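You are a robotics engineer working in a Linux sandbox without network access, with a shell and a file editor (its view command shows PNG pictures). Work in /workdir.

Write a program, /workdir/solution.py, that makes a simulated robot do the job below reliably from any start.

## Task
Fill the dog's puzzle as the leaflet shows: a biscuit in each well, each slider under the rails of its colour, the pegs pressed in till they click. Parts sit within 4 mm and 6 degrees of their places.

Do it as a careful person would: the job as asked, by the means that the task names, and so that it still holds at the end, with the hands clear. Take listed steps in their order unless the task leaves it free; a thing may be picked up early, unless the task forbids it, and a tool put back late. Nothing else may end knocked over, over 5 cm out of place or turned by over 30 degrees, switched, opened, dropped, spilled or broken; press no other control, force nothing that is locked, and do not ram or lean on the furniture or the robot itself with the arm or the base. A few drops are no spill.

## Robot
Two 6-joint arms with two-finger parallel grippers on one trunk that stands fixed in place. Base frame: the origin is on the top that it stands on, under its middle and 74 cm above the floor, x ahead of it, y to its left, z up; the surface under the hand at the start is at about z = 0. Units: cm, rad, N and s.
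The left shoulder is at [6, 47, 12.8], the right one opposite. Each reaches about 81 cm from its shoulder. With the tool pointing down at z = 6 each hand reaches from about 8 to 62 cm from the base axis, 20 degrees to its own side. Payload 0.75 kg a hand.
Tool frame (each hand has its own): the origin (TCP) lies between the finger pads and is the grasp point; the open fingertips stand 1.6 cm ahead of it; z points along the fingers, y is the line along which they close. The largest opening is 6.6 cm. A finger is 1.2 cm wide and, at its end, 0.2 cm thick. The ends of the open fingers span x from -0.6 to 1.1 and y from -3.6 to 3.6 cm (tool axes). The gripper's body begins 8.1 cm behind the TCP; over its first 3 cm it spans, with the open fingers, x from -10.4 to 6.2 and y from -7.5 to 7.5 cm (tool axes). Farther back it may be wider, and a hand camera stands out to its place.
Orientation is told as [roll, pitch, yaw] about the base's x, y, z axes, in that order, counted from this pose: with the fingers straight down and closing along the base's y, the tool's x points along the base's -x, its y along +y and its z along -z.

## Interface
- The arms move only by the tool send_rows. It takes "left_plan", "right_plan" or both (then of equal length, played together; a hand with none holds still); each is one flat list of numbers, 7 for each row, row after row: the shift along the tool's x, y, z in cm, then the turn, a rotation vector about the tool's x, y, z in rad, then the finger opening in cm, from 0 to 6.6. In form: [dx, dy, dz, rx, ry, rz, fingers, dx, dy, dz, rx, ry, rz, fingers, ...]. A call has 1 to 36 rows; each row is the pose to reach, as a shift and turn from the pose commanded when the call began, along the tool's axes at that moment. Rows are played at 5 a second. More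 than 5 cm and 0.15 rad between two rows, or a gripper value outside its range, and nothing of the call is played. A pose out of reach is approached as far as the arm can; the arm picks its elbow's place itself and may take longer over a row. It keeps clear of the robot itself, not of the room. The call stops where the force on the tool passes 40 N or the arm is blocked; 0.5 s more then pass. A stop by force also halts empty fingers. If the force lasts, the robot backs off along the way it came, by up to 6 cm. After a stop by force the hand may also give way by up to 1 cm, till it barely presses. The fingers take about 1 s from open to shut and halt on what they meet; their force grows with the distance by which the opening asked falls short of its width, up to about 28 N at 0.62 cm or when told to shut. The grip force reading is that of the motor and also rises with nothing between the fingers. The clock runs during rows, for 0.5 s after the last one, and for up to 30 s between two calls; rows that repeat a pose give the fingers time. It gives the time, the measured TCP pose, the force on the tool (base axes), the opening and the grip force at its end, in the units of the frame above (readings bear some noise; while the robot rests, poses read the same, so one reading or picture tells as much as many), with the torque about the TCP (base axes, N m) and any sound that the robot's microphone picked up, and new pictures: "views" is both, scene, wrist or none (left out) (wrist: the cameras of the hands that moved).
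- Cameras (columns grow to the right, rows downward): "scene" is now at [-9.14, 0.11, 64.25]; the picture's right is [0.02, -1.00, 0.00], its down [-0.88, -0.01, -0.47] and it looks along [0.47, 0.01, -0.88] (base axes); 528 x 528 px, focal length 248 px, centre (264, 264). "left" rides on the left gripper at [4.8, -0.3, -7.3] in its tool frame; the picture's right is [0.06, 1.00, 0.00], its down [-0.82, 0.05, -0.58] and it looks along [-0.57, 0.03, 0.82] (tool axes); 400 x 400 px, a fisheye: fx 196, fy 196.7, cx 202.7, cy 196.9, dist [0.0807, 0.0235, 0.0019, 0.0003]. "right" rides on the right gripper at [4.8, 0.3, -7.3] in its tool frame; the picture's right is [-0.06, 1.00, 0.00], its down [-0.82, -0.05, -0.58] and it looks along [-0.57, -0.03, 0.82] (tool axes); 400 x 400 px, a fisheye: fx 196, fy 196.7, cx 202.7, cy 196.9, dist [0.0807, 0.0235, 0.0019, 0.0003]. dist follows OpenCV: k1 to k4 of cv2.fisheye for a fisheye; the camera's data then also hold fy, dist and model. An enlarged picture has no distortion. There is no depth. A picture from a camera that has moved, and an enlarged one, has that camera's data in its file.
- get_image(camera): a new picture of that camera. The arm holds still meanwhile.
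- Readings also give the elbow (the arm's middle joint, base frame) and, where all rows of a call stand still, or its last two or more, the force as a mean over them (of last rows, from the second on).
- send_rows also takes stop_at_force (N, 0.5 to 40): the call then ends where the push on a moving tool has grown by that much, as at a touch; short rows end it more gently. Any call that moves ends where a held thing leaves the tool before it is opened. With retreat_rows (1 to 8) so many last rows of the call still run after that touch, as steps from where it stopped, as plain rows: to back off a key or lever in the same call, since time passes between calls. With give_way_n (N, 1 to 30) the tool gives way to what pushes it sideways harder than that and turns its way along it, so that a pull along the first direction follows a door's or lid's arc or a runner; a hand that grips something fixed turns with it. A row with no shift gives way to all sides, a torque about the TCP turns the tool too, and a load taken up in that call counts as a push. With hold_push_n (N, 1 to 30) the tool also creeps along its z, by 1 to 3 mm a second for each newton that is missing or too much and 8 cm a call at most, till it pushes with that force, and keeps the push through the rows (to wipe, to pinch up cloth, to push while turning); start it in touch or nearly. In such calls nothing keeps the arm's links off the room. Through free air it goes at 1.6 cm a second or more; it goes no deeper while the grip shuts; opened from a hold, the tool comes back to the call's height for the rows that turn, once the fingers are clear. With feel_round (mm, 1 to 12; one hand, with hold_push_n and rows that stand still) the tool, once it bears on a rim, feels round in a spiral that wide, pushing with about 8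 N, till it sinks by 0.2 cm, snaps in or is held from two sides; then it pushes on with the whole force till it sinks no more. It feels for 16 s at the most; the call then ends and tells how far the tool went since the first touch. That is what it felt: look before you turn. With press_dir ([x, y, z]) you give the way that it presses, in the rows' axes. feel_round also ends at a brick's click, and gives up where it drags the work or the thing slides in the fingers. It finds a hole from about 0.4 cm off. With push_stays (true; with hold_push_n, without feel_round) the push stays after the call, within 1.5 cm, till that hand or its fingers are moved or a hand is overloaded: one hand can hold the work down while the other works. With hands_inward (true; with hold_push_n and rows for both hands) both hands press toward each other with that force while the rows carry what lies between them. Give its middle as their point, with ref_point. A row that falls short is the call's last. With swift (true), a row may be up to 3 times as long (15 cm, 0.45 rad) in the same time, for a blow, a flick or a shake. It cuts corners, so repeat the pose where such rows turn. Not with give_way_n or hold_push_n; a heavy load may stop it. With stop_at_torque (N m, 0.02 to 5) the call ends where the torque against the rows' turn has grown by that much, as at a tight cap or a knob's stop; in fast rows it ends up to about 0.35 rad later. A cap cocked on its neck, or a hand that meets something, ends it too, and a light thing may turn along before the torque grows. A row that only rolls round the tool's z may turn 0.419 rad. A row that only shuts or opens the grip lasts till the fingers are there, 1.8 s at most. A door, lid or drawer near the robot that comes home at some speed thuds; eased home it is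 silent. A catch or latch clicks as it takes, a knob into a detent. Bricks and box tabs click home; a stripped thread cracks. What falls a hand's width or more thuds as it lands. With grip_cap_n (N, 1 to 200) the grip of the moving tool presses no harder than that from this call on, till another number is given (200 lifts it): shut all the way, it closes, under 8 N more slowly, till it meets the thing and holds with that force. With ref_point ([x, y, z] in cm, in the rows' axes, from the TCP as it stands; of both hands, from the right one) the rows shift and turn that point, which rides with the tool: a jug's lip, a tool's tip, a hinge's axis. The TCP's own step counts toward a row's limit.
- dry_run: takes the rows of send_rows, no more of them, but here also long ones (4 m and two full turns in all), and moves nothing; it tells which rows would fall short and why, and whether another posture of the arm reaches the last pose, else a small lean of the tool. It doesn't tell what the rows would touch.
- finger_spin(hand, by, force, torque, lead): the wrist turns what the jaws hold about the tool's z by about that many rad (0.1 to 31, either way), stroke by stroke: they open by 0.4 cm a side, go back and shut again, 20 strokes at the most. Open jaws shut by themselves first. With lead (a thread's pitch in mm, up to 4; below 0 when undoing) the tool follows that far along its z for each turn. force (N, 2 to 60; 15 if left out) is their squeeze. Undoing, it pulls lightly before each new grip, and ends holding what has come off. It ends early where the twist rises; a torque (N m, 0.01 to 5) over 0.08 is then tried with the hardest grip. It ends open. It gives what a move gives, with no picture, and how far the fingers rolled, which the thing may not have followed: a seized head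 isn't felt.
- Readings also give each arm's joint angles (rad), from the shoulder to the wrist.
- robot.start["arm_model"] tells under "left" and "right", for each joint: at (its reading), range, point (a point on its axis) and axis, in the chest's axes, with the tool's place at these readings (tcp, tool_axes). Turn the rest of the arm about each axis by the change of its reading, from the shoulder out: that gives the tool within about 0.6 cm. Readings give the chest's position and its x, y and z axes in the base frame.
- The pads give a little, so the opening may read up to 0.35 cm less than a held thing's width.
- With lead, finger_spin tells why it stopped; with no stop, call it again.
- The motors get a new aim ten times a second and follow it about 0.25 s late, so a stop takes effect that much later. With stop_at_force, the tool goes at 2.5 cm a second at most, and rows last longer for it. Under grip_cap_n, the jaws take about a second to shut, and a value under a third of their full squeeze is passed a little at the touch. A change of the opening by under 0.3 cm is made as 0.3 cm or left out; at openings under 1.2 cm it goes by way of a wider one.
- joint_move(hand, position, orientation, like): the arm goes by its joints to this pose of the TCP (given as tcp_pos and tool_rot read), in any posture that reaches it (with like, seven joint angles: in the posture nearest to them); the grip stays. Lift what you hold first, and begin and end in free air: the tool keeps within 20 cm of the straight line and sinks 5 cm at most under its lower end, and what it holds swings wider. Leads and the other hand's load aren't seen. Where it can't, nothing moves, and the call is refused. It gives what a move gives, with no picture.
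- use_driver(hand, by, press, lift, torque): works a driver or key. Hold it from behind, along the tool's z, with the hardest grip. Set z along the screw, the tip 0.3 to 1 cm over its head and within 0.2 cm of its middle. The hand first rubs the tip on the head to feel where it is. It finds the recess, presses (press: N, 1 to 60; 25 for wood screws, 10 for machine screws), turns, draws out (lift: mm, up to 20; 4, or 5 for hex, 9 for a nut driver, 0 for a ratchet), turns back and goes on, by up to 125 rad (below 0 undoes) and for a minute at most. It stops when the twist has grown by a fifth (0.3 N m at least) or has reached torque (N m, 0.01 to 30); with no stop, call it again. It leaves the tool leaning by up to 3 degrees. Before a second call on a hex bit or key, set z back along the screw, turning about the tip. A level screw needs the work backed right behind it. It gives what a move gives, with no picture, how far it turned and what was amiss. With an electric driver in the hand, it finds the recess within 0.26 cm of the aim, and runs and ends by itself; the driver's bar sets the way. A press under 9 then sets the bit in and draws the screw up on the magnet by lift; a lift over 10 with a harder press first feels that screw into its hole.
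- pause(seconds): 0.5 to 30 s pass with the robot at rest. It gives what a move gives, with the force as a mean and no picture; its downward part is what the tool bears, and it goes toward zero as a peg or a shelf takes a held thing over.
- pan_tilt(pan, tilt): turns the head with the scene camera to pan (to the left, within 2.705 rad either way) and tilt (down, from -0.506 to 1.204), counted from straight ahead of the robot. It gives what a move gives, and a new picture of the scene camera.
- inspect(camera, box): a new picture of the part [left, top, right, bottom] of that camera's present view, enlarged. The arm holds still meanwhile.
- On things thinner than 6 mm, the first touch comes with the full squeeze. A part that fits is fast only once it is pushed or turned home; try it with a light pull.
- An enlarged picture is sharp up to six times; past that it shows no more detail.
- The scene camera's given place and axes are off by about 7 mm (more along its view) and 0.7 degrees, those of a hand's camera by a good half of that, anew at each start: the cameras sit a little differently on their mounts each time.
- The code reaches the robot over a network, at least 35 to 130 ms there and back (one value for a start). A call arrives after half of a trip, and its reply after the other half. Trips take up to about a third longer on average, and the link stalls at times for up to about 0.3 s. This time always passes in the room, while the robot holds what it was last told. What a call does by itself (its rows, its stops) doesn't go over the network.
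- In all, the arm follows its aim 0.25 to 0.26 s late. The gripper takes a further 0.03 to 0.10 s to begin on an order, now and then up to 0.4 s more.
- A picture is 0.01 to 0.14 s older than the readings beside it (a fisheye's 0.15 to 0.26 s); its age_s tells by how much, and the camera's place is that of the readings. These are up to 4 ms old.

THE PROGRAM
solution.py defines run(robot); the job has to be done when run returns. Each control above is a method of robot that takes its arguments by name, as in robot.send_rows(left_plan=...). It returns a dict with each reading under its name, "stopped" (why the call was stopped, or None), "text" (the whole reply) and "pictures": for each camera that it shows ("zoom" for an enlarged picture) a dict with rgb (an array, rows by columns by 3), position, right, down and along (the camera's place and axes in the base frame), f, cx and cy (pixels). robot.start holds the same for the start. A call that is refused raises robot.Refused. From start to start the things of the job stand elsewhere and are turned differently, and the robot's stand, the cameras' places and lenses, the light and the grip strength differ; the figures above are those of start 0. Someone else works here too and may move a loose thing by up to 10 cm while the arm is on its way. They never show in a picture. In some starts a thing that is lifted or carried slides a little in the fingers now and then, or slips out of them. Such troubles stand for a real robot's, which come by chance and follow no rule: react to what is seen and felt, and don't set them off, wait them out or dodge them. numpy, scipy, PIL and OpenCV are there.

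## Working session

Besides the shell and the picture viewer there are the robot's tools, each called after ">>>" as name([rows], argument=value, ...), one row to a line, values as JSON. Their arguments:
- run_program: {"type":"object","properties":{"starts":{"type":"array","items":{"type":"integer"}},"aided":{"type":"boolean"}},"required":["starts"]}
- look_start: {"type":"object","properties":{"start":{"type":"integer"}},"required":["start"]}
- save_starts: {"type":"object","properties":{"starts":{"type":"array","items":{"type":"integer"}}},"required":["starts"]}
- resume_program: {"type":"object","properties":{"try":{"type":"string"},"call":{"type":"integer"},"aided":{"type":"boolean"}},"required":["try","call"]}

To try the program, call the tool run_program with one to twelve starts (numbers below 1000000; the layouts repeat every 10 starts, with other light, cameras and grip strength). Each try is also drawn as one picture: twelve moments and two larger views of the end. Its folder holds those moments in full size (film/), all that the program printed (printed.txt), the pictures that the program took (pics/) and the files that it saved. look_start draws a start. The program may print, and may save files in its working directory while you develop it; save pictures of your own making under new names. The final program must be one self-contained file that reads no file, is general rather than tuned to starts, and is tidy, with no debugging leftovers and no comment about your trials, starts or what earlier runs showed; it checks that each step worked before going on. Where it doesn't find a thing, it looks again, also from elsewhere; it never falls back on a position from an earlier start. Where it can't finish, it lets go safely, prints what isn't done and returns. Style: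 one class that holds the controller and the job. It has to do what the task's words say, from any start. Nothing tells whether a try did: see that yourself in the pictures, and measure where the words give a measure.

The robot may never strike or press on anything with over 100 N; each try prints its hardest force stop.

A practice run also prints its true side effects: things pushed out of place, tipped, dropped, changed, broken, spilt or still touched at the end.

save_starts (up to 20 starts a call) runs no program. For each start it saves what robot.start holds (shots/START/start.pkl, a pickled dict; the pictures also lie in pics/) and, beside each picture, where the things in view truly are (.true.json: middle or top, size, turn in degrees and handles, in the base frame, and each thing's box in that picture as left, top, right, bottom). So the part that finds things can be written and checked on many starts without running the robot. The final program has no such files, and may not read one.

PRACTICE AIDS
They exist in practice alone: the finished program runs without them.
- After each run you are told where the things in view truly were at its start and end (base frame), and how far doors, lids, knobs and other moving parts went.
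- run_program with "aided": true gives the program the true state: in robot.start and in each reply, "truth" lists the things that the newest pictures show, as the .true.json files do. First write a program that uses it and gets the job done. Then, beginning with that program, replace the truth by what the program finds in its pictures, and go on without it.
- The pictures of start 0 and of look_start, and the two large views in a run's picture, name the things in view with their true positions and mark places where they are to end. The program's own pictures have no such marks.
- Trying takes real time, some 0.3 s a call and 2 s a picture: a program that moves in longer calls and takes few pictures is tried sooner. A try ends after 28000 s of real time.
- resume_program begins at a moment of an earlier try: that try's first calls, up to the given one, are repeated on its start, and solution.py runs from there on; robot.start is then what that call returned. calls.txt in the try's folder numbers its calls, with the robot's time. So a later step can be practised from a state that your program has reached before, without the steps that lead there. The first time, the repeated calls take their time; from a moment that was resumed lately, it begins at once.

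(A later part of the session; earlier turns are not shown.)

```bash
cd /workdir && cat dev/p1_geom.py dev/p2_shapes.py
```

```text
"""Fill the dog's puzzle: biscuits into the wells, sliders under their rails, pegs into the holes.

Lengths are in cm, angles in rad, poses are 4 x 4 matrices.
"""
from itertools import product
from types import SimpleNamespace

import cv2
import numpy as np
from scipy.linalg import block_diag
from scipy.spatial import ConvexHull
from scipy.spatial.transform import Rotation

inv = np.linalg.inv
norm = np.linalg.norm


# ---------------------------------------------------------------- poses

def shift(x=0.0, y=0.0, z=0.0):
    pose = np.eye(4)
    pose[:3, 3] = x, y, z
    return pose


def turn(x=0.0, y=0.0, z=0.0):
    pose = np.eye(4)
    pose[:3, :3] = cv2.Rodrigues(np.array([x, y, z], float))[0]
    return pose


def flat(x, y, z, yaw):
    return shift(x, y, z) @ turn(z=yaw)


def apply(pose, points):
    return np.asarray(points, float) @ pose[:3, :3].T + pose[:3, 3]


def unit(vectors):
    return vectors / np.maximum(norm(vectors, axis=-1, keepdims=True), 1e-9)


def yaw_of(pose):
    return np.arctan2(pose[1, 0] - pose[0, 1], pose[0, 0] + pose[1, 1])


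def azimuth(vector):
    return np.arctan2(vector[1], vector[0])


def wrap(angle, period=2 * np.pi):
    return (angle + period / 2) % period - period / 2


def gap(pose, other):
    """The shift and the rotation vector, in world axes, that lead from other to pose."""
    spin = Rotation.from_matrix(pose[:3, :3] @ other[:3, :3].T).as_rotvec()
    return np.r_[pose[:3, 3] - other[:3, 3], spin]


def nudged(pose, step):
    """The pose shifted by step[:3] and turned about its origin by step[3:], in world axes."""
    moved = turn(*step[3:]) @ pose
    moved[:3, 3] = pose[:3, 3] + step[:3]
    return moved


# ---------------------------------------------------------------- cameras

def camera_pose(picture):
    axes = np.array([picture["right"], picture["down"], picture["along"]], float).T
    pose = shift(*picture["position"])
    pose[:3, :3] = Rotation.from_matrix(axes).as_matrix()
    return pose


def fisheye_radius(angle, dist):
    return angle * np.polyval([*dist[::-1], 1.0], angle ** 2)


def project(picture, points):
    """Array coordinates (column, row) of points given in the camera's axes."""
    f = np.array([picture["f"], picture.get("fy", picture["f"])])
    centre = np.array([picture["cx"], picture["cy"]]) - 0.5
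    if "dist" not in picture:
        return points[..., :2] / np.maximum(points[..., 2:], 1e-3) * f + centre
    off_axis = np.maximum(norm(points[..., :2], axis=-1, keepdims=True), 1e-9)
    angle = np.arctan2(off_axis, points[..., 2:])
    return points[..., :2] / off_axis * fisheye_radius(angle, picture["dist"]) * f + centre


def rays_of(picture, pixels):
    """Unit directions in the camera's axes of array coordinates (column, row)."""
    f = np.array([picture["f"], picture.get("fy", picture["f"])])
    plane = (np.asarray(pixels, float) + 0.5 - [picture["cx"], picture["cy"]]) / f
    radius = norm(plane, axis=-1, keepdims=True)
    if "dist" in picture:
        table = np.linspace(0, 1.6, 400)
        angle = np.interp(radius, fisheye_radius(table, picture["dist"]), table)
    else:
        angle = np.arctan(radius)
    return np.concatenate([unit(plane) * np.sin(angle), np.cos(angle)], axis=-1)


def sample(image, pixels):
    """Bilinear samples of a float32 image at an (n, m, 2) array of coordinates."""
    return cv2.remap(image, pixels.astype(np.float32), None, cv2.INTER_LINEAR,
                     borderMode=cv2.BORDER_REPLICATE)


def in_frame(picture, pixels, margin=3):
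    rows, columns = picture["rgb"].shape[:2]
    inside = (pixels >= margin).all(-1) & (pixels < [columns - margin, rows - margin]).all(-1)
    if "dist" in picture:
        inside &= norm(pixels - [picture["cx"], picture["cy"]], axis=-1) < 1.15 * picture["f"]
    return inside


# ---------------------------------------------------------------- solids

def solid(corners, paint, spacing=0.2):
    """A convex solid: its bounding planes, and points along its edges with the two faces there."""
    corners = np.asarray(corners, float)
    hull = ConvexHull(corners)
    normals = hull.equations[:, :3]
    marks = []
    for face, (triangle, neighbours) in enumerate(zip(hull.simplices, hull.neighbors)):
        for k, other in enumerate(neighbours):
            if other > face and normals[face] @ normals[other] < 1 - 1e-6:
                a, b = corners[np.delete(triangle, k)]
                count = max(1, round(norm(b - a) / spacing))
                marks += [np.r_[a + (b - a) * (i + 0.5) / count, (b - a) / count, normals[face], normals[other]]
                          for i in range(count)]
    middle = (corners.min(0) + corners.max(0)) / 2
    return SimpleNamespace(paint=paint, planes=np.unique(hull.equations.round(6) + 0.0, axis=0), corners=corners,
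                           marks=np.array(marks), middle=middle, radius=norm(corners - middle, axis=1).max())


def block(xs, ys, zs, paint, spacing=0.2):
    return solid([(x, y, z) for x in xs for y in ys for z in zs], paint, spacing)


def lathe(profile, paint, x=0.0, y=0.0, sides=32):
    """A convex solid of revolution about an upright axis; the profile lists (radius, height)."""
    angles = np.arange(sides) * 2 * np.pi / sides
    return solid([(x + r * np.cos(a), y + r * np.sin(a), z) for r, z in profile for a in angles], paint)


def middle_of(shape):
    corners = np.concatenate([body.corners for body in shape])
    return (corners.min(0) + corners.max(0)) / 2


def foot_of(shape, pose):
    """The height of a shape's lowest point in this pose."""
    return min(apply(pose, body.corners)[:, 2].min() for body in shape)


def room_between(one, other):
    """About how far two things are apart; below zero if they overlap."""
    least = np.inf
    for a, b in ((one, other), (other, one)):
        points = apply(inv(b.pose) @ a.pose, np.concatenate([body.marks[:, :3] for body in a.shape]))
        least = min(least, *((points @ body.planes[:, :3].T + body.planes[:, 3]).max(1).min() for body in b.shape))
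    return least


def entry_depths(body, eye, directions):
    """How far each ray from the eye runs till it enters a solid (infinite if it misses)."""
    depths = np.full(len(directions), np.inf)
    to_middle = body.middle - eye
    near = np.flatnonzero((directions @ to_middle) ** 2 > to_middle @ to_middle - body.radius ** 2)
    if len(near):
        slope = directions[near] @ body.planes[:, :3].T
        slope[np.abs(slope) < 1e-9] = 1e-9
        cross = -(body.planes[:, :3] @ eye + body.planes[:, 3]) / slope
        enter = np.where(slope < 0, cross, -np.inf).max(1)
        leave = np.where(slope > 0, cross, np.inf).min(1)
        depths[near] = np.where((enter < leave) & (enter > 0), enter, np.inf)
    return depths


def cast(things, eye, directions):
    """For rays from the eye: depth of the first hit, index of the thing and of the paint (-1 if none)."""
    depth = np.full(len(directions), np.inf)
    owner = np.full(len(directions), -1)
    paint = np.full(len(directions), -1)
    for index, thing in enumerate(things):
        local_eye = apply(inv(thing.pose), eye)
        local = directions @ thing.pose[:3, :3]
        for body in thing.shape:
            hit = entry_depths(body, local_eye, local)
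            closer = hit < depth
            depth[closer], owner[closer], paint[closer] = hit[closer], index, body.paint
    return depth, owner, paint


# ---------------------------------------------------------------- the things of the job

RED, YELLOW, BLUE, GREEN, WOOD, TRAY, BAKE, WHITE, BLACK, TABLE = range(10)
COLOURS = {RED: "red", YELLOW: "yellow", BLUE: "blue", GREEN: "green"}
TABLE_COLOUR = (148, 117, 75)
PAINTS = {  # the spread of each paint's tint, and its colours from deep shade to full light
    RED: (0.20, [(46, 3, 2), (79, 6, 4), (117, 13, 8), (157, 25, 18), (190, 55, 45)]),
    YELLOW: (0.16, [(56, 35, 2), (106, 71, 6), (149, 106, 13), (181, 137, 25), (235, 190, 55)]),
    BLUE: (0.22, [(2, 7, 29), (6, 18, 52), (13, 35, 85), (27, 56, 118), (60, 95, 175)]),
    GREEN: (0.22, [(5, 26, 4), (12, 47, 10), (22, 74, 20), (40, 105, 38), (75, 145, 70)]),
    WOOD: (0.10, [(22, 8, 3), (55, 25, 8), (94, 51, 20), (118, 69, 32), (165, 110, 70)]),
    TRAY: (0.08, [(18, 20, 19), (33, 37, 37), (49, 54, 56), (75, 82, 86)]),
    BAKE: (0.07, [(55, 34, 9), (77, 49, 16), (135, 95, 45), (184, 139, 72), (245, 198, 115)]),
    WHITE: (0.08, [(70, 63, 52), (146, 133, 112), (204, 193, 174), (255, 250, 240)]),
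    BLACK: (0.10, [(0, 0, 0), (7, 5, 4), (11, 9, 7), (25, 22, 18)]),
    TABLE: (0.07, [(70, 50, 26), (99, 73, 40), (145, 112, 68), (177, 144, 96), (220, 182, 130)]),
}

# The puzzle's frame has y along its two channels. Each half of a channel is a bay with a well, rails and a hole.
BAYS = [(1, 1), (-1, 1), (1, -1), (-1, -1)]
HALF_BOARD = np.array([8.5, 13.5])
CHANNEL_X, WELL_Y, HOLE_Y, ENTRY_Y = 4.0, 3.6, 7.72, 10.0
TRAY_TOP, WELL_FLOOR, HOLE_FLOOR, CHANNEL_FLOOR, RIDGE_TOP, RAIL_TOP = 0.9, 0.7, 0.7, 2.4, 3.06, 3.5


def board_shape(paints):
    """The puzzle with rails of these paints, bay by bay; wells and holes are drawn as dark patches."""
    (half_x, half_y), patch = HALF_BOARD, (CHANNEL_FLOOR, CHANNEL_FLOOR + 0.01)
    base, ridge = (0, CHANNEL_FLOOR), (CHANNEL_FLOOR - 0.01, RIDGE_TOP)
    shape = [block((-7, 7), (-0.6, 0.6), ridge, WOOD, 0.4)]
    shape += [block((-half_x, half_x), ys, base, WOOD, 0.4) for ys in ((-half_y, -6), (-1.2, 1.2), (6, half_y))]
    shape += [block(xs, (-6, 6), base, WOOD, 0.4) for xs in ((-half_x, -5.44), (-2.56, 2.56), (5.44, half_x))]
    shape += [block(xs, (-half_y, half_y), ridge, WOOD, 0.4) for xs in ((-half_x, -6.4), (-1.6, 1.6), (6.4, half_x))]
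    for (side, end), paint in zip(BAYS, paints):
        x = side * CHANNEL_X
        shape += [block((x + k * 1.85, x + k * 3.15), (end * 0.6, end * 6.3), (3.08, RAIL_TOP), paint) for k in (1, -1)]
        shape.append(block((x - 1.44, x + 1.44), (end * 1.2, end * 6.0), patch, BLACK))
        shape.append(lathe([(0.96, z) for z in patch], BLACK, x, end * HOLE_Y))
    return shape


def slider_shape(paint):
    plate = [(i * x, j * y, z) for x, y in ((2.98, 2.04), (2.73, 2.29)) for i in (1, -1) for j in (1, -1) for z in (0, 0.58)]
    return [solid(plate, paint), lathe([(1.1, 0.58), (1.1, 2.68), (0.78, 3.0)], paint)]


def biscuit_shape():
    waist = [(x, j * y, z) for x in (-1.55, 1.55) for j in (1, -1)
             for y, z in ((0.43, 0.05), (0.58, 0.15), (0.58, 1.09), (0.43, 1.24))]
    return [solid(waist, BAKE)] + [lathe([(0.54, 0), (0.54, 1.2), (0.46, 1.28)], BAKE, x, y, 20)
                                   for x in (-1.555, 1.555) for y in (-0.475, 0.475)]


def peg_shape():
    return [lathe([(0.75, 0), (0.9, 0.15), (0.9, 3.46)], WHITE),
            lathe([(1.22, 3.46), (1.35, 3.62), (1.35, 4.8), (0.93, 5.22)], WHITE)]


def jaw_shapes(opening, sections, paint, spacing):
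    """A solid on each jaw, through cross sections (z, least x, greatest x, inner y, outer y) in the tool frame."""
    return [solid([(x, side * (opening / 2 + y), z) for z, *bounds in sections for x in bounds[:2] for y in bounds[2:]],
                  paint, spacing) for side in (1, -1)]


def finger_shape(opening):
    return jaw_shapes(opening, [(1.6, -0.16, 0.85, -0.015, 0.145), (-3.8, -2.1, 1.92, 0.535, 2.565)], BLACK, 0.2)


def palm_shape(opening):
    sections = [(-3.6, -2.5, 2.2, 0.45, 2.6), (-4.6, -3, 3, 0.5, 2.9), (-5.8, -3, 3.1, 0.5, 3), (-8.1, -2.2, 2.2, 0.6, 3)]
    return jaw_shapes(opening, sections, BLACK, 5) + [block((-3, 2.6), (-7.5, 7.5), (-11, -7.7), BLACK, 5)]


def thing(shape, pose, **facts):
    return SimpleNamespace(shape=shape, pose=pose, **facts)


def new_part(paint, pose):
    """A loose part. Once it is seated it has a bay, and it is sure once that needs no more checking."""
    return thing(SHAPES[paint], pose, kind=KINDS[paint], paint=paint, bay=None, sure=False)


def centre_of(part):
    return apply(part.pose, middle_of(part.shape))


def is_toppled(part):
    return part.pose[2, 2] < 0.7


def yaws(attitude, span, count):
    return [turn(z=span * k / count) @ attitude for k in range(count)]


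SHAPES = {BAKE: biscuit_shape(), WHITE: peg_shape(), **{paint: slider_shape(paint) for paint in COLOURS}}
SLAB = [block(*np.outer(HALF_BOARD, (-1, 1)), (0, RIDGE_TOP), WOOD, 5)]
SOCKET = [lathe([(1.8, 0), (1.8, 1.2)], TRAY)]
LEAFLET = [solid([(x, y, z) for x, z in ((0, 0), (9.6, 26.5), (19.3, 0)) for y in (-21, 21)], WHITE, 2)]
HAND_BODY = block((-10.4, 6.2), (-7.5, 7.5), (-11.1, -8.1), BLACK, 1)
KINDS = {BAKE: "biscuit", **dict.fromkeys(COLOURS, "slider"), WHITE: "peg"}
PLACES = {"biscuit": (WELL_Y, WELL_FLOOR), "slider": (WELL_Y, CHANNEL_FLOOR), "peg": (HOLE_Y, HOLE_FLOOR)}
ATTITUDES = {  # the ways in which a part can rest, upright first
    "biscuit": [yaws(np.eye(4), np.pi, 18), yaws(turn(x=np.pi / 2), np.pi, 18)],
    "slider": [yaws(np.eye(4), np.pi, 18), yaws(turn(x=2.09), 2 * np.pi, 24), yaws(turn(y=2.3), 2 * np.pi, 24)],
    "peg": [[np.eye(4)], yaws(turn(y=1.44), 2 * np.pi, 24)],
}
```

```bash
cd /workdir && cat dev/p3_vision.py dev/p4_arm.py
```

```text
# ---------------------------------------------------------------- colours

def paint_table(gloss):
    """For each of 64^3 colours, how well it fits each paint in some light or shade, with this much white added."""
    levels = np.sqrt(np.maximum((np.arange(64, dtype=np.float32) * 4 + 2) ** 2 - gloss ** 2, 0))
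    logs = np.log(np.stack(np.meshgrid(levels, levels, levels, indexing="ij"), -1) + 10)
    light = logs.mean(-1)
    tint = logs - light[..., None]
    table = np.zeros((64, 64, 64, len(PAINTS)), np.float32)
    for paint, (spread, shades) in PAINTS.items():
        known = np.log(np.array(shades) + 10.0)
        known_light = known.mean(1)
        due = np.stack([np.interp(light, known_light, channel - known_light) for channel in known.T], -1)
        beyond = light - np.clip(light, known_light[0], known_light[-1])
        distance = ((tint - due) ** 2).sum(-1) / spread ** 2 + beyond ** 2 / 0.02
        table[..., paint] = 1 / (1 + distance / 4) ** 3
    return table


MATT = paint_table(0)
GLOSSY = np.max([paint_table(gloss) for gloss in np.linspace(0, 14, 20) ** 2], axis=0)


def develop(picture, gains):
    """Adds to a picture its balanced colours and, for each paint, maps of where it is and where gloss may hide it."""
    colours = cv2.GaussianBlur(picture["rgb"].astype(np.float32), (0, 0), 0.6) * np.float32(gains)
    index = tuple(np.minimum(colours / 4, 63).astype(int).transpose(2, 0, 1))
    maps, glossy = (np.ascontiguousarray(table[index].transpose(2, 0, 1)) for table in (MATT, GLOSSY))
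    maps /= maps.sum(0) + 0.02
    maps[BLACK] = -0.9 * np.log(colours.mean(-1) + 10)
    return dict(picture, colours=colours, maps=maps, glossy=0.7 * glossy / (glossy + 0.1))


def biscuit_map(picture):
    """Where biscuits are: their paint's map, less what the puzzle's wood adds to it."""
    return np.clip(1.3 * picture["maps"][BAKE] - 0.5 * picture["maps"][WOOD], 0, 1)


def rule_out_table(picture, outlines):
    """Counts the table's colour as a biscuit's within these outlines: in glare or shade the two look the same."""
    covered = np.zeros(picture["rgb"].shape[:2], np.uint8)
    for corners in outlines:
        cv2.fillConvexPoly(covered, cv2.convexHull(np.int32(corners)), 1)
    picture["maps"][BAKE] += picture["maps"][TABLE] * cv2.erode(covered, np.ones((7, 7)))


def table_gains(picture):
    """Colour gains that give the table, the commonest warm surface in view, its usual colour."""
    pixels = picture["rgb"][::3, ::3].reshape(-1, 3).astype(float) + 4
    red, blue = np.log(pixels[:, 0] / pixels[:, 1]), np.log(pixels[:, 2] / pixels[:, 1])
    warm = (np.abs(red - 0.24) < 0.18) & (np.abs(blue + 0.48) < 0.22) & (pixels[:, 1] > 50)
    if warm.sum() < 200:
        return np.ones(3)
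    return np.array(TABLE_COLOUR) / (np.median(pixels[warm], axis=0) - 4)


def pixel_grid(picture, stride):
    rows, columns = picture["rgb"].shape[:2]
    pixels = np.stack(np.meshgrid(np.arange(0, columns, stride), np.arange(0, rows, stride)), -1).reshape(-1, 2)
    return pixels[in_frame(picture, pixels)]


def render(picture, camera, things, stride):
    """A grid of pixels with their rays (world axes) and the depth, thing and paint that each should show."""
    pixels = pixel_grid(picture, stride)
    rays = rays_of(picture, pixels) @ camera[:3, :3].T
    return (pixels, rays, *cast(things, camera[:3, 3], rays))


# ---------------------------------------------------------------- fitting shapes to pictures

def outline(picture, camera, movers, others):
    """The visible points on the silhouettes of the movers, with what the fit needs to know of each."""
    eye = camera[:3, 3]
    found = []
    for index, thing in enumerate(movers):
        local_eye = apply(inv(thing.pose), eye)
        for body in thing.shape:
            point, step, first, second = np.split(body.marks, 4, axis=1)
            view = local_eye - point
            rim = (view * first).sum(1) * (view * second).sum(1) < 0
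            outward = unit(np.cross(step, view))
            outward *= np.sign((outward * (first + second)).sum(1, keepdims=True))
            labels = np.tile([index, body.paint], (len(point), 1))
            found.append(np.c_[labels, point, apply(thing.pose, point), step @ thing.pose[:3, :3].T,
                               outward @ thing.pose[:3, :3].T][rim])
    found = np.concatenate(found)
    to_camera = inv(camera)
    found = found[in_frame(picture, project(picture, apply(to_camera, found[:, 5:8])), 5)]
    owner, paint = found[:, 0].astype(int), found[:, 1].astype(int)
    local, world, step, outward = np.split(found[:, 2:], 4, axis=1)
    distance = norm(world - eye, axis=1)
    margin = (2.0 * distance / picture["f"])[:, None] * outward
    depth, _, behind = cast(movers + others, eye, unit(np.r_[world + margin, world - margin] - eye))
    count = len(world)
    clear = (depth[:count] > distance - 0.1) & (behind[:count] != paint) & (behind[count:] == paint)
    pixel = project(picture, apply(to_camera, world))
    along = project(picture, apply(to_camera, world + step)) - pixel
    normal = unit(along[:, ::-1] * [1, -1])
    normal *= np.sign((normal * (project(picture, apply(to_camera, world + margin)) - pixel)).sum(1, keepdims=True))
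    foot = (local[:, 2] < 0.16) & (paint != WHITE) & (paint != BLACK)  # such an edge blends into its shadow
    weight = np.clip(norm(along, axis=1) / 5, 0.05, 1.0) * np.where(foot, 0.2 * (paint != WOOD), 1)
    return SimpleNamespace(owner=owner[clear], paint=paint[clear], local=local[clear], pixel=pixel[clear],
                           normal=normal[clear], weight=weight[clear])


def find_edges(picture, rim, reach):
    """Along each outline point's normal: where its paint ends, and how plain that edge is (0 to 1)."""
    offsets = np.arange(-reach - 3, reach + 3.1, 0.5)
    spots = rim.pixel[:, None] + offsets[:, None] * rim.normal[:, None]
    colours = sample(picture["colours"], spots)
    like = np.zeros((2, *spots.shape[:2]), np.float32)
    for paint in np.unique(rim.paint):
        like[:, rim.paint == paint] = [sample(picture[key][paint], spots[rim.paint == paint]) for key in ("maps", "glossy")]
    count = len(offsets) - 12
    inside = sum(like[..., k:k + count] for k in (0, 1, 2, 3)) / 4
    outside = sum(like[..., k:k + count] for k in (9, 10, 11, 12)) / 4
    slope = norm(colours[:, 7:7 + count] - colours[:, 5:5 + count], axis=2)
    plain = np.clip((inside - outside).max(0), 0, 1) * np.minimum(slope / 8, 1)
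    middle = offsets[6:6 + count]
    peak = np.zeros_like(slope, bool)
    peak[:, 1:-1] = (slope[:, 1:-1] >= slope[:, :-2]) & (slope[:, 1:-1] > slope[:, 2:])
    score = peak * plain * np.sqrt(slope) / (1 + (middle / reach) ** 2)
    best = np.clip(score.argmax(1), 1, count - 2)
    row = np.arange(len(best))
    before, top, after = (slope[row, best + k] for k in (-1, 0, 1))
    fine = np.clip(0.25 * (after - before) / np.maximum(2 * top - before - after, 1e-3), -0.5, 0.5)
    return rim.pixel + (middle[best] + fine)[:, None] * rim.normal, (plain * peak)[row, best]


def riding(camera, riders):
    return [thing(rider.shape, camera @ rider.pose) for rider in riders]


def fit(picture, camera, camera_slack, things, slacks, riders=(), reaches=(8, 4, 2.5)):
    """Moves the camera and the things till their outlines lie on the edges in the picture.

    A slack gives, as a spread for each of three shifts and three turns in world axes, how far a pose may be
    from its first guess; or it gives such changes as the columns of a matrix.
    Riders, posed in the camera's axes, only hide what is behind them.
    Returns the poses, how much of each outline should show, and the share of that which was found.
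    """
    guesses = [camera] + [item.pose for item in things]
    freedom = block_diag(*(np.diag(slack) if np.ndim(slack) == 1 else slack for slack in (camera_slack, *slacks)))
    freedom = freedom[:, freedom.any(0)]
    used = np.zeros(freedom.shape[1])
    poses = list(guesses)
    expected = matched = np.zeros(len(things))
    for reach in reaches:
        movers = [thing(item.shape, pose) for item, pose in zip(things, poses[1:])]
        rim = outline(picture, poses[0], movers, riding(poses[0], riders))
        if not len(rim.pixel):
            break
        edges, plain = find_edges(picture, rim, reach)
        trust = np.clip((plain - 0.1) / 0.3, 0, 1) * rim.weight
        for tolerance in np.geomspace(reach, max(0.6, reach / 5), 4):
            own = np.array(poses[1:])[rim.owner]
            world = np.einsum("nij,nj->ni", own[:, :3, :3], rim.local) + own[:, :3, 3]
            probes = world[:, None] + np.r_[np.zeros((1, 3)), 0.01 * np.eye(3)]
            across = ((project(picture, apply(inv(poses[0]), probes)) - edges[:, None]) * rim.normal[:, None]).sum(2)
            miss, slope = across[:, 0], (across[:, 1:] - across[:, :1]) / 0.01
            rows = np.zeros((len(world), len(poses), 6))
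            rows[:, 0] = -np.c_[slope, np.cross(world - poses[0][:3, 3], slope)]
            rows[np.arange(len(world)), rim.owner + 1] = np.c_[slope, np.cross(world - own[:, :3, 3], slope)]
            rows = rows.reshape(len(world), -1) @ freedom
            weights = trust / (1 + (miss / tolerance) ** 2) ** 2
            used -= np.linalg.solve(rows.T @ (rows * weights[:, None]) + np.eye(len(used)), rows.T @ (weights * miss) + used)
            poses = [nudged(guess, step) for guess, step in zip(guesses, (freedom @ used).reshape(-1, 6))]
        expected = np.bincount(rim.owner, rim.weight, len(things))
        matched = np.bincount(rim.owner, trust * (np.abs(miss) < 1.5), len(things))
    return SimpleNamespace(camera=poses[0], poses=poses[1:], expected=expected, share=matched / (expected + 1))


def aim(picture, camera, things, riders, span):
    """Turns the camera, by up to span about each axis, till the things' paints fall on their colours."""
    _, rays, _, owner, paint = render(picture, camera, things + riding(camera, riders), 7)
    useful = (owner >= 0) & (owner < len(things)) & (paint != BLACK)
    rays, paint = rays[useful] @ camera[:3, :3], paint[useful]
    if len(paint) < 20:
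        return camera
    weights = 1 / np.sqrt(np.bincount(paint)[paint] + 20.0)
    soft = np.array([cv2.blur(layer, (5, 5)) for layer in picture["maps"]])
    size = np.array(soft.shape[:0:-1]) - 1

    def score(angles):
        column, row = np.clip(project(picture, rays @ turn(*angles)[:3, :3]), 0, size).round().astype(int).T
        return soft[paint, row, column] @ weights

    best = np.zeros(3)
    for stride, count, rolls in ((0.025, int(span / 0.025), (0,)), (0.012, 1, (-3, -1.5, 0, 1.5, 3)), (0.006, 1, (-2, 0, 2))):
        grid = range(-count, count + 1)
        best = max((best + stride * np.array([a, b, c]) for a in grid for b in grid for c in rolls), key=score)
    return camera @ turn(*best)


# ---------------------------------------------------------------- searching the scene picture

def ground_point(picture, camera, pixel, height):
    ray = camera[:3, :3] @ rays_of(picture, pixel)
    return camera[:3, 3] + ray * (height - camera[2, 3]) / ray[2]


def patches(like, least):
    """The convex outlines of a map's regions of at least so many pixels."""
    mask = cv2.morphologyEx(np.uint8(cv2.blur(like, (5, 5)) > 0.5), cv2.MORPH_OPEN, np.ones((5, 5)))
    regions = cv2.findContours(mask, cv2.RETR_EXTERNAL, cv2.CHAIN_APPROX_SIMPLE)[0]
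    return [cv2.convexHull(region) for region in regions if cv2.contourArea(region) > least]


def silhouette(picture, camera, item, corner, side):
    """A square mask, from this corner of the picture on, of the pixels that the thing covers."""
    mask = np.zeros((side, side), np.uint8)
    for body in item.shape:
        pixels = project(picture, apply(inv(camera) @ item.pose, body.corners)) - corner
        cv2.fillConvexPoly(mask, cv2.convexHull(np.int32(pixels * 16)), 1, shift=4)
    return mask


def peaks(like, width, least):
    """The pixels at which a map, blurred over this width, peaks above the least value; the highest first."""
    soft = cv2.blur(cv2.blur(like, (width, width)), (width, width))
    rows, columns = np.nonzero((soft > least) & (soft >= cv2.dilate(soft, np.ones((width, width)))))
    return np.c_[columns, rows][np.argsort(-soft[rows, columns])]


def best_match(picture, camera, like, pixel, shape, attitudes, level):
    """The pose, in one of the attitudes on a top at this level, in which a shape stands out best near a pixel.

    Returns how well it stands out in the map (0 to 1, less for a toppled shape), and that pose.
    """
    middle = middle_of(shape)
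    scale = picture["f"] / (ground_point(picture, camera, pixel, level) - camera[:3, 3]).dot(camera[:3, 2])
    radius = 1.3 * scale * max(norm(body.corners - middle, axis=1).max() for body in shape)
    half, play = int(radius) + 6, int(radius / 3)
    window = cv2.getRectSubPix(like, (2 * (half + play) + 1,) * 2, tuple(map(float, pixel)))
    best = (-1.0, None)
    for attitude in attitudes:
        centre = apply(attitude, middle)
        height = level + centre[2] - foot_of(shape, attitude)
        pose = shift(*(ground_point(picture, camera, pixel, height) - centre)) @ attitude
        mask = silhouette(picture, camera, thing(shape, pose), pixel - half, 2 * half + 1)
        ring = cv2.dilate(mask, np.ones((9, 9))) - mask
        response = cv2.matchTemplate(window, np.float32(mask / mask.sum() - ring / ring.sum()), cv2.TM_CCORR)
        _, score, _, offset = cv2.minMaxLoc(response * (1 if attitude[2, 2] > 0.7 else 0.85))
        if score > best[0]:
            best = score, shift(*(ground_point(picture, camera, pixel + offset - play, height) - centre)) @ attitude
    return best


# ---------------------------------------------------------------- kinematics

JOINTS = [0, 1, 3, 4, 5, 6]
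FINGERS_DOWN = turn(y=np.pi)


def hand_pose(place, yaw, tilt=0.0):
    """A tool pose with the fingers down, leaning away from the hand's camera by the tilt."""
    return flat(*place, yaw) @ turn(y=-tilt) @ FINGERS_DOWN


def chain_of(start, side):
    model = start["arm_model"][side]
    chest = np.array(start["chest position"])
    tool = shift(*(chest + model["tcp"]))
    tool[:3, :3] = Rotation.from_matrix(np.array(model["tool_axes"]).T).as_matrix()
    return SimpleNamespace(angles=np.array(model["at"])[JOINTS], limits=np.array(model["range"])[JOINTS], tool=tool,
                           points=np.array(model["point"])[JOINTS] + chest, axes=unit(np.array(model["axis"])[JOINTS]))


def forward(chain, angles):
    """The tool's pose at these joint angles, and how it shifts and turns with each of them."""
    link = np.eye(4)
    points, axes = np.zeros((2, 6, 3))
    for k, (point, axis, change) in enumerate(zip(chain.points, chain.axes, angles - chain.angles)):
        points[k], axes[k] = apply(link, point), link[:3, :3] @ axis
        link = link @ shift(*point) @ turn(*(axis * change)) @ shift(*-point)
    pose = link @ chain.tool
    return pose, np.c_[np.cross(axes, pose[:3, 3] - points), axes].T


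def elbow_at(chain, angles):
    swing, lean = (turn(*(chain.axes[k] * (angles - chain.angles)[k])) for k in (0, 1))
    return chain.points[1] + apply(swing @ lean, chain.points[2] - chain.points[1])


def inverse(chain, pose, angles):
    """The joint angles, near the given ones, that bring the tool to the pose; None if there are none."""
    for _ in range(40):
        here, jacobian = forward(chain, angles)
        step = np.linalg.lstsq(jacobian, gap(pose, here), rcond=None)[0]
        angles = angles + step * min(1.0, 0.3 / max(np.abs(step).max(), 1e-9))
        if np.abs(step).max() < 1e-4:
            return angles
    return None


def between(start, end, longest, widest):
    """Evenly spaced poses after start up to end, no farther apart than the given shift and turn."""
    change = gap(end, start)
    count = max(1, int(np.ceil(max(norm(change[:3]) / longest, norm(change[3:]) / widest))))
    return [nudged(start, change * k / count) for k in range(1, count + 1)]


def error_terms(chain, angles):
    """How the usual flaws of an arm (joint zeros, sag, its stand) each move the tool off its reading."""
    pose, jacobian = forward(chain, angles)
    sag = jacobian[:, 1:5] * jacobian[2, 1:5] / 50
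    stand = np.r_[np.cross(np.eye(3), pose[:3, 3] - chain.points[0]).T, np.eye(3)]
    return np.c_[0.035 * jacobian, 0.02 * sag, np.eye(6, 3), 0.012 * stand]


def lag_scale(chain, angles):
    """The joints' friction here against its usual value; the shoulder's grows with the arm's reach."""
    reach = abs(forward(chain, angles)[1][2, 1])
    return np.array([1, (reach + 10) / 45, 1, 1, 1, 1])
```

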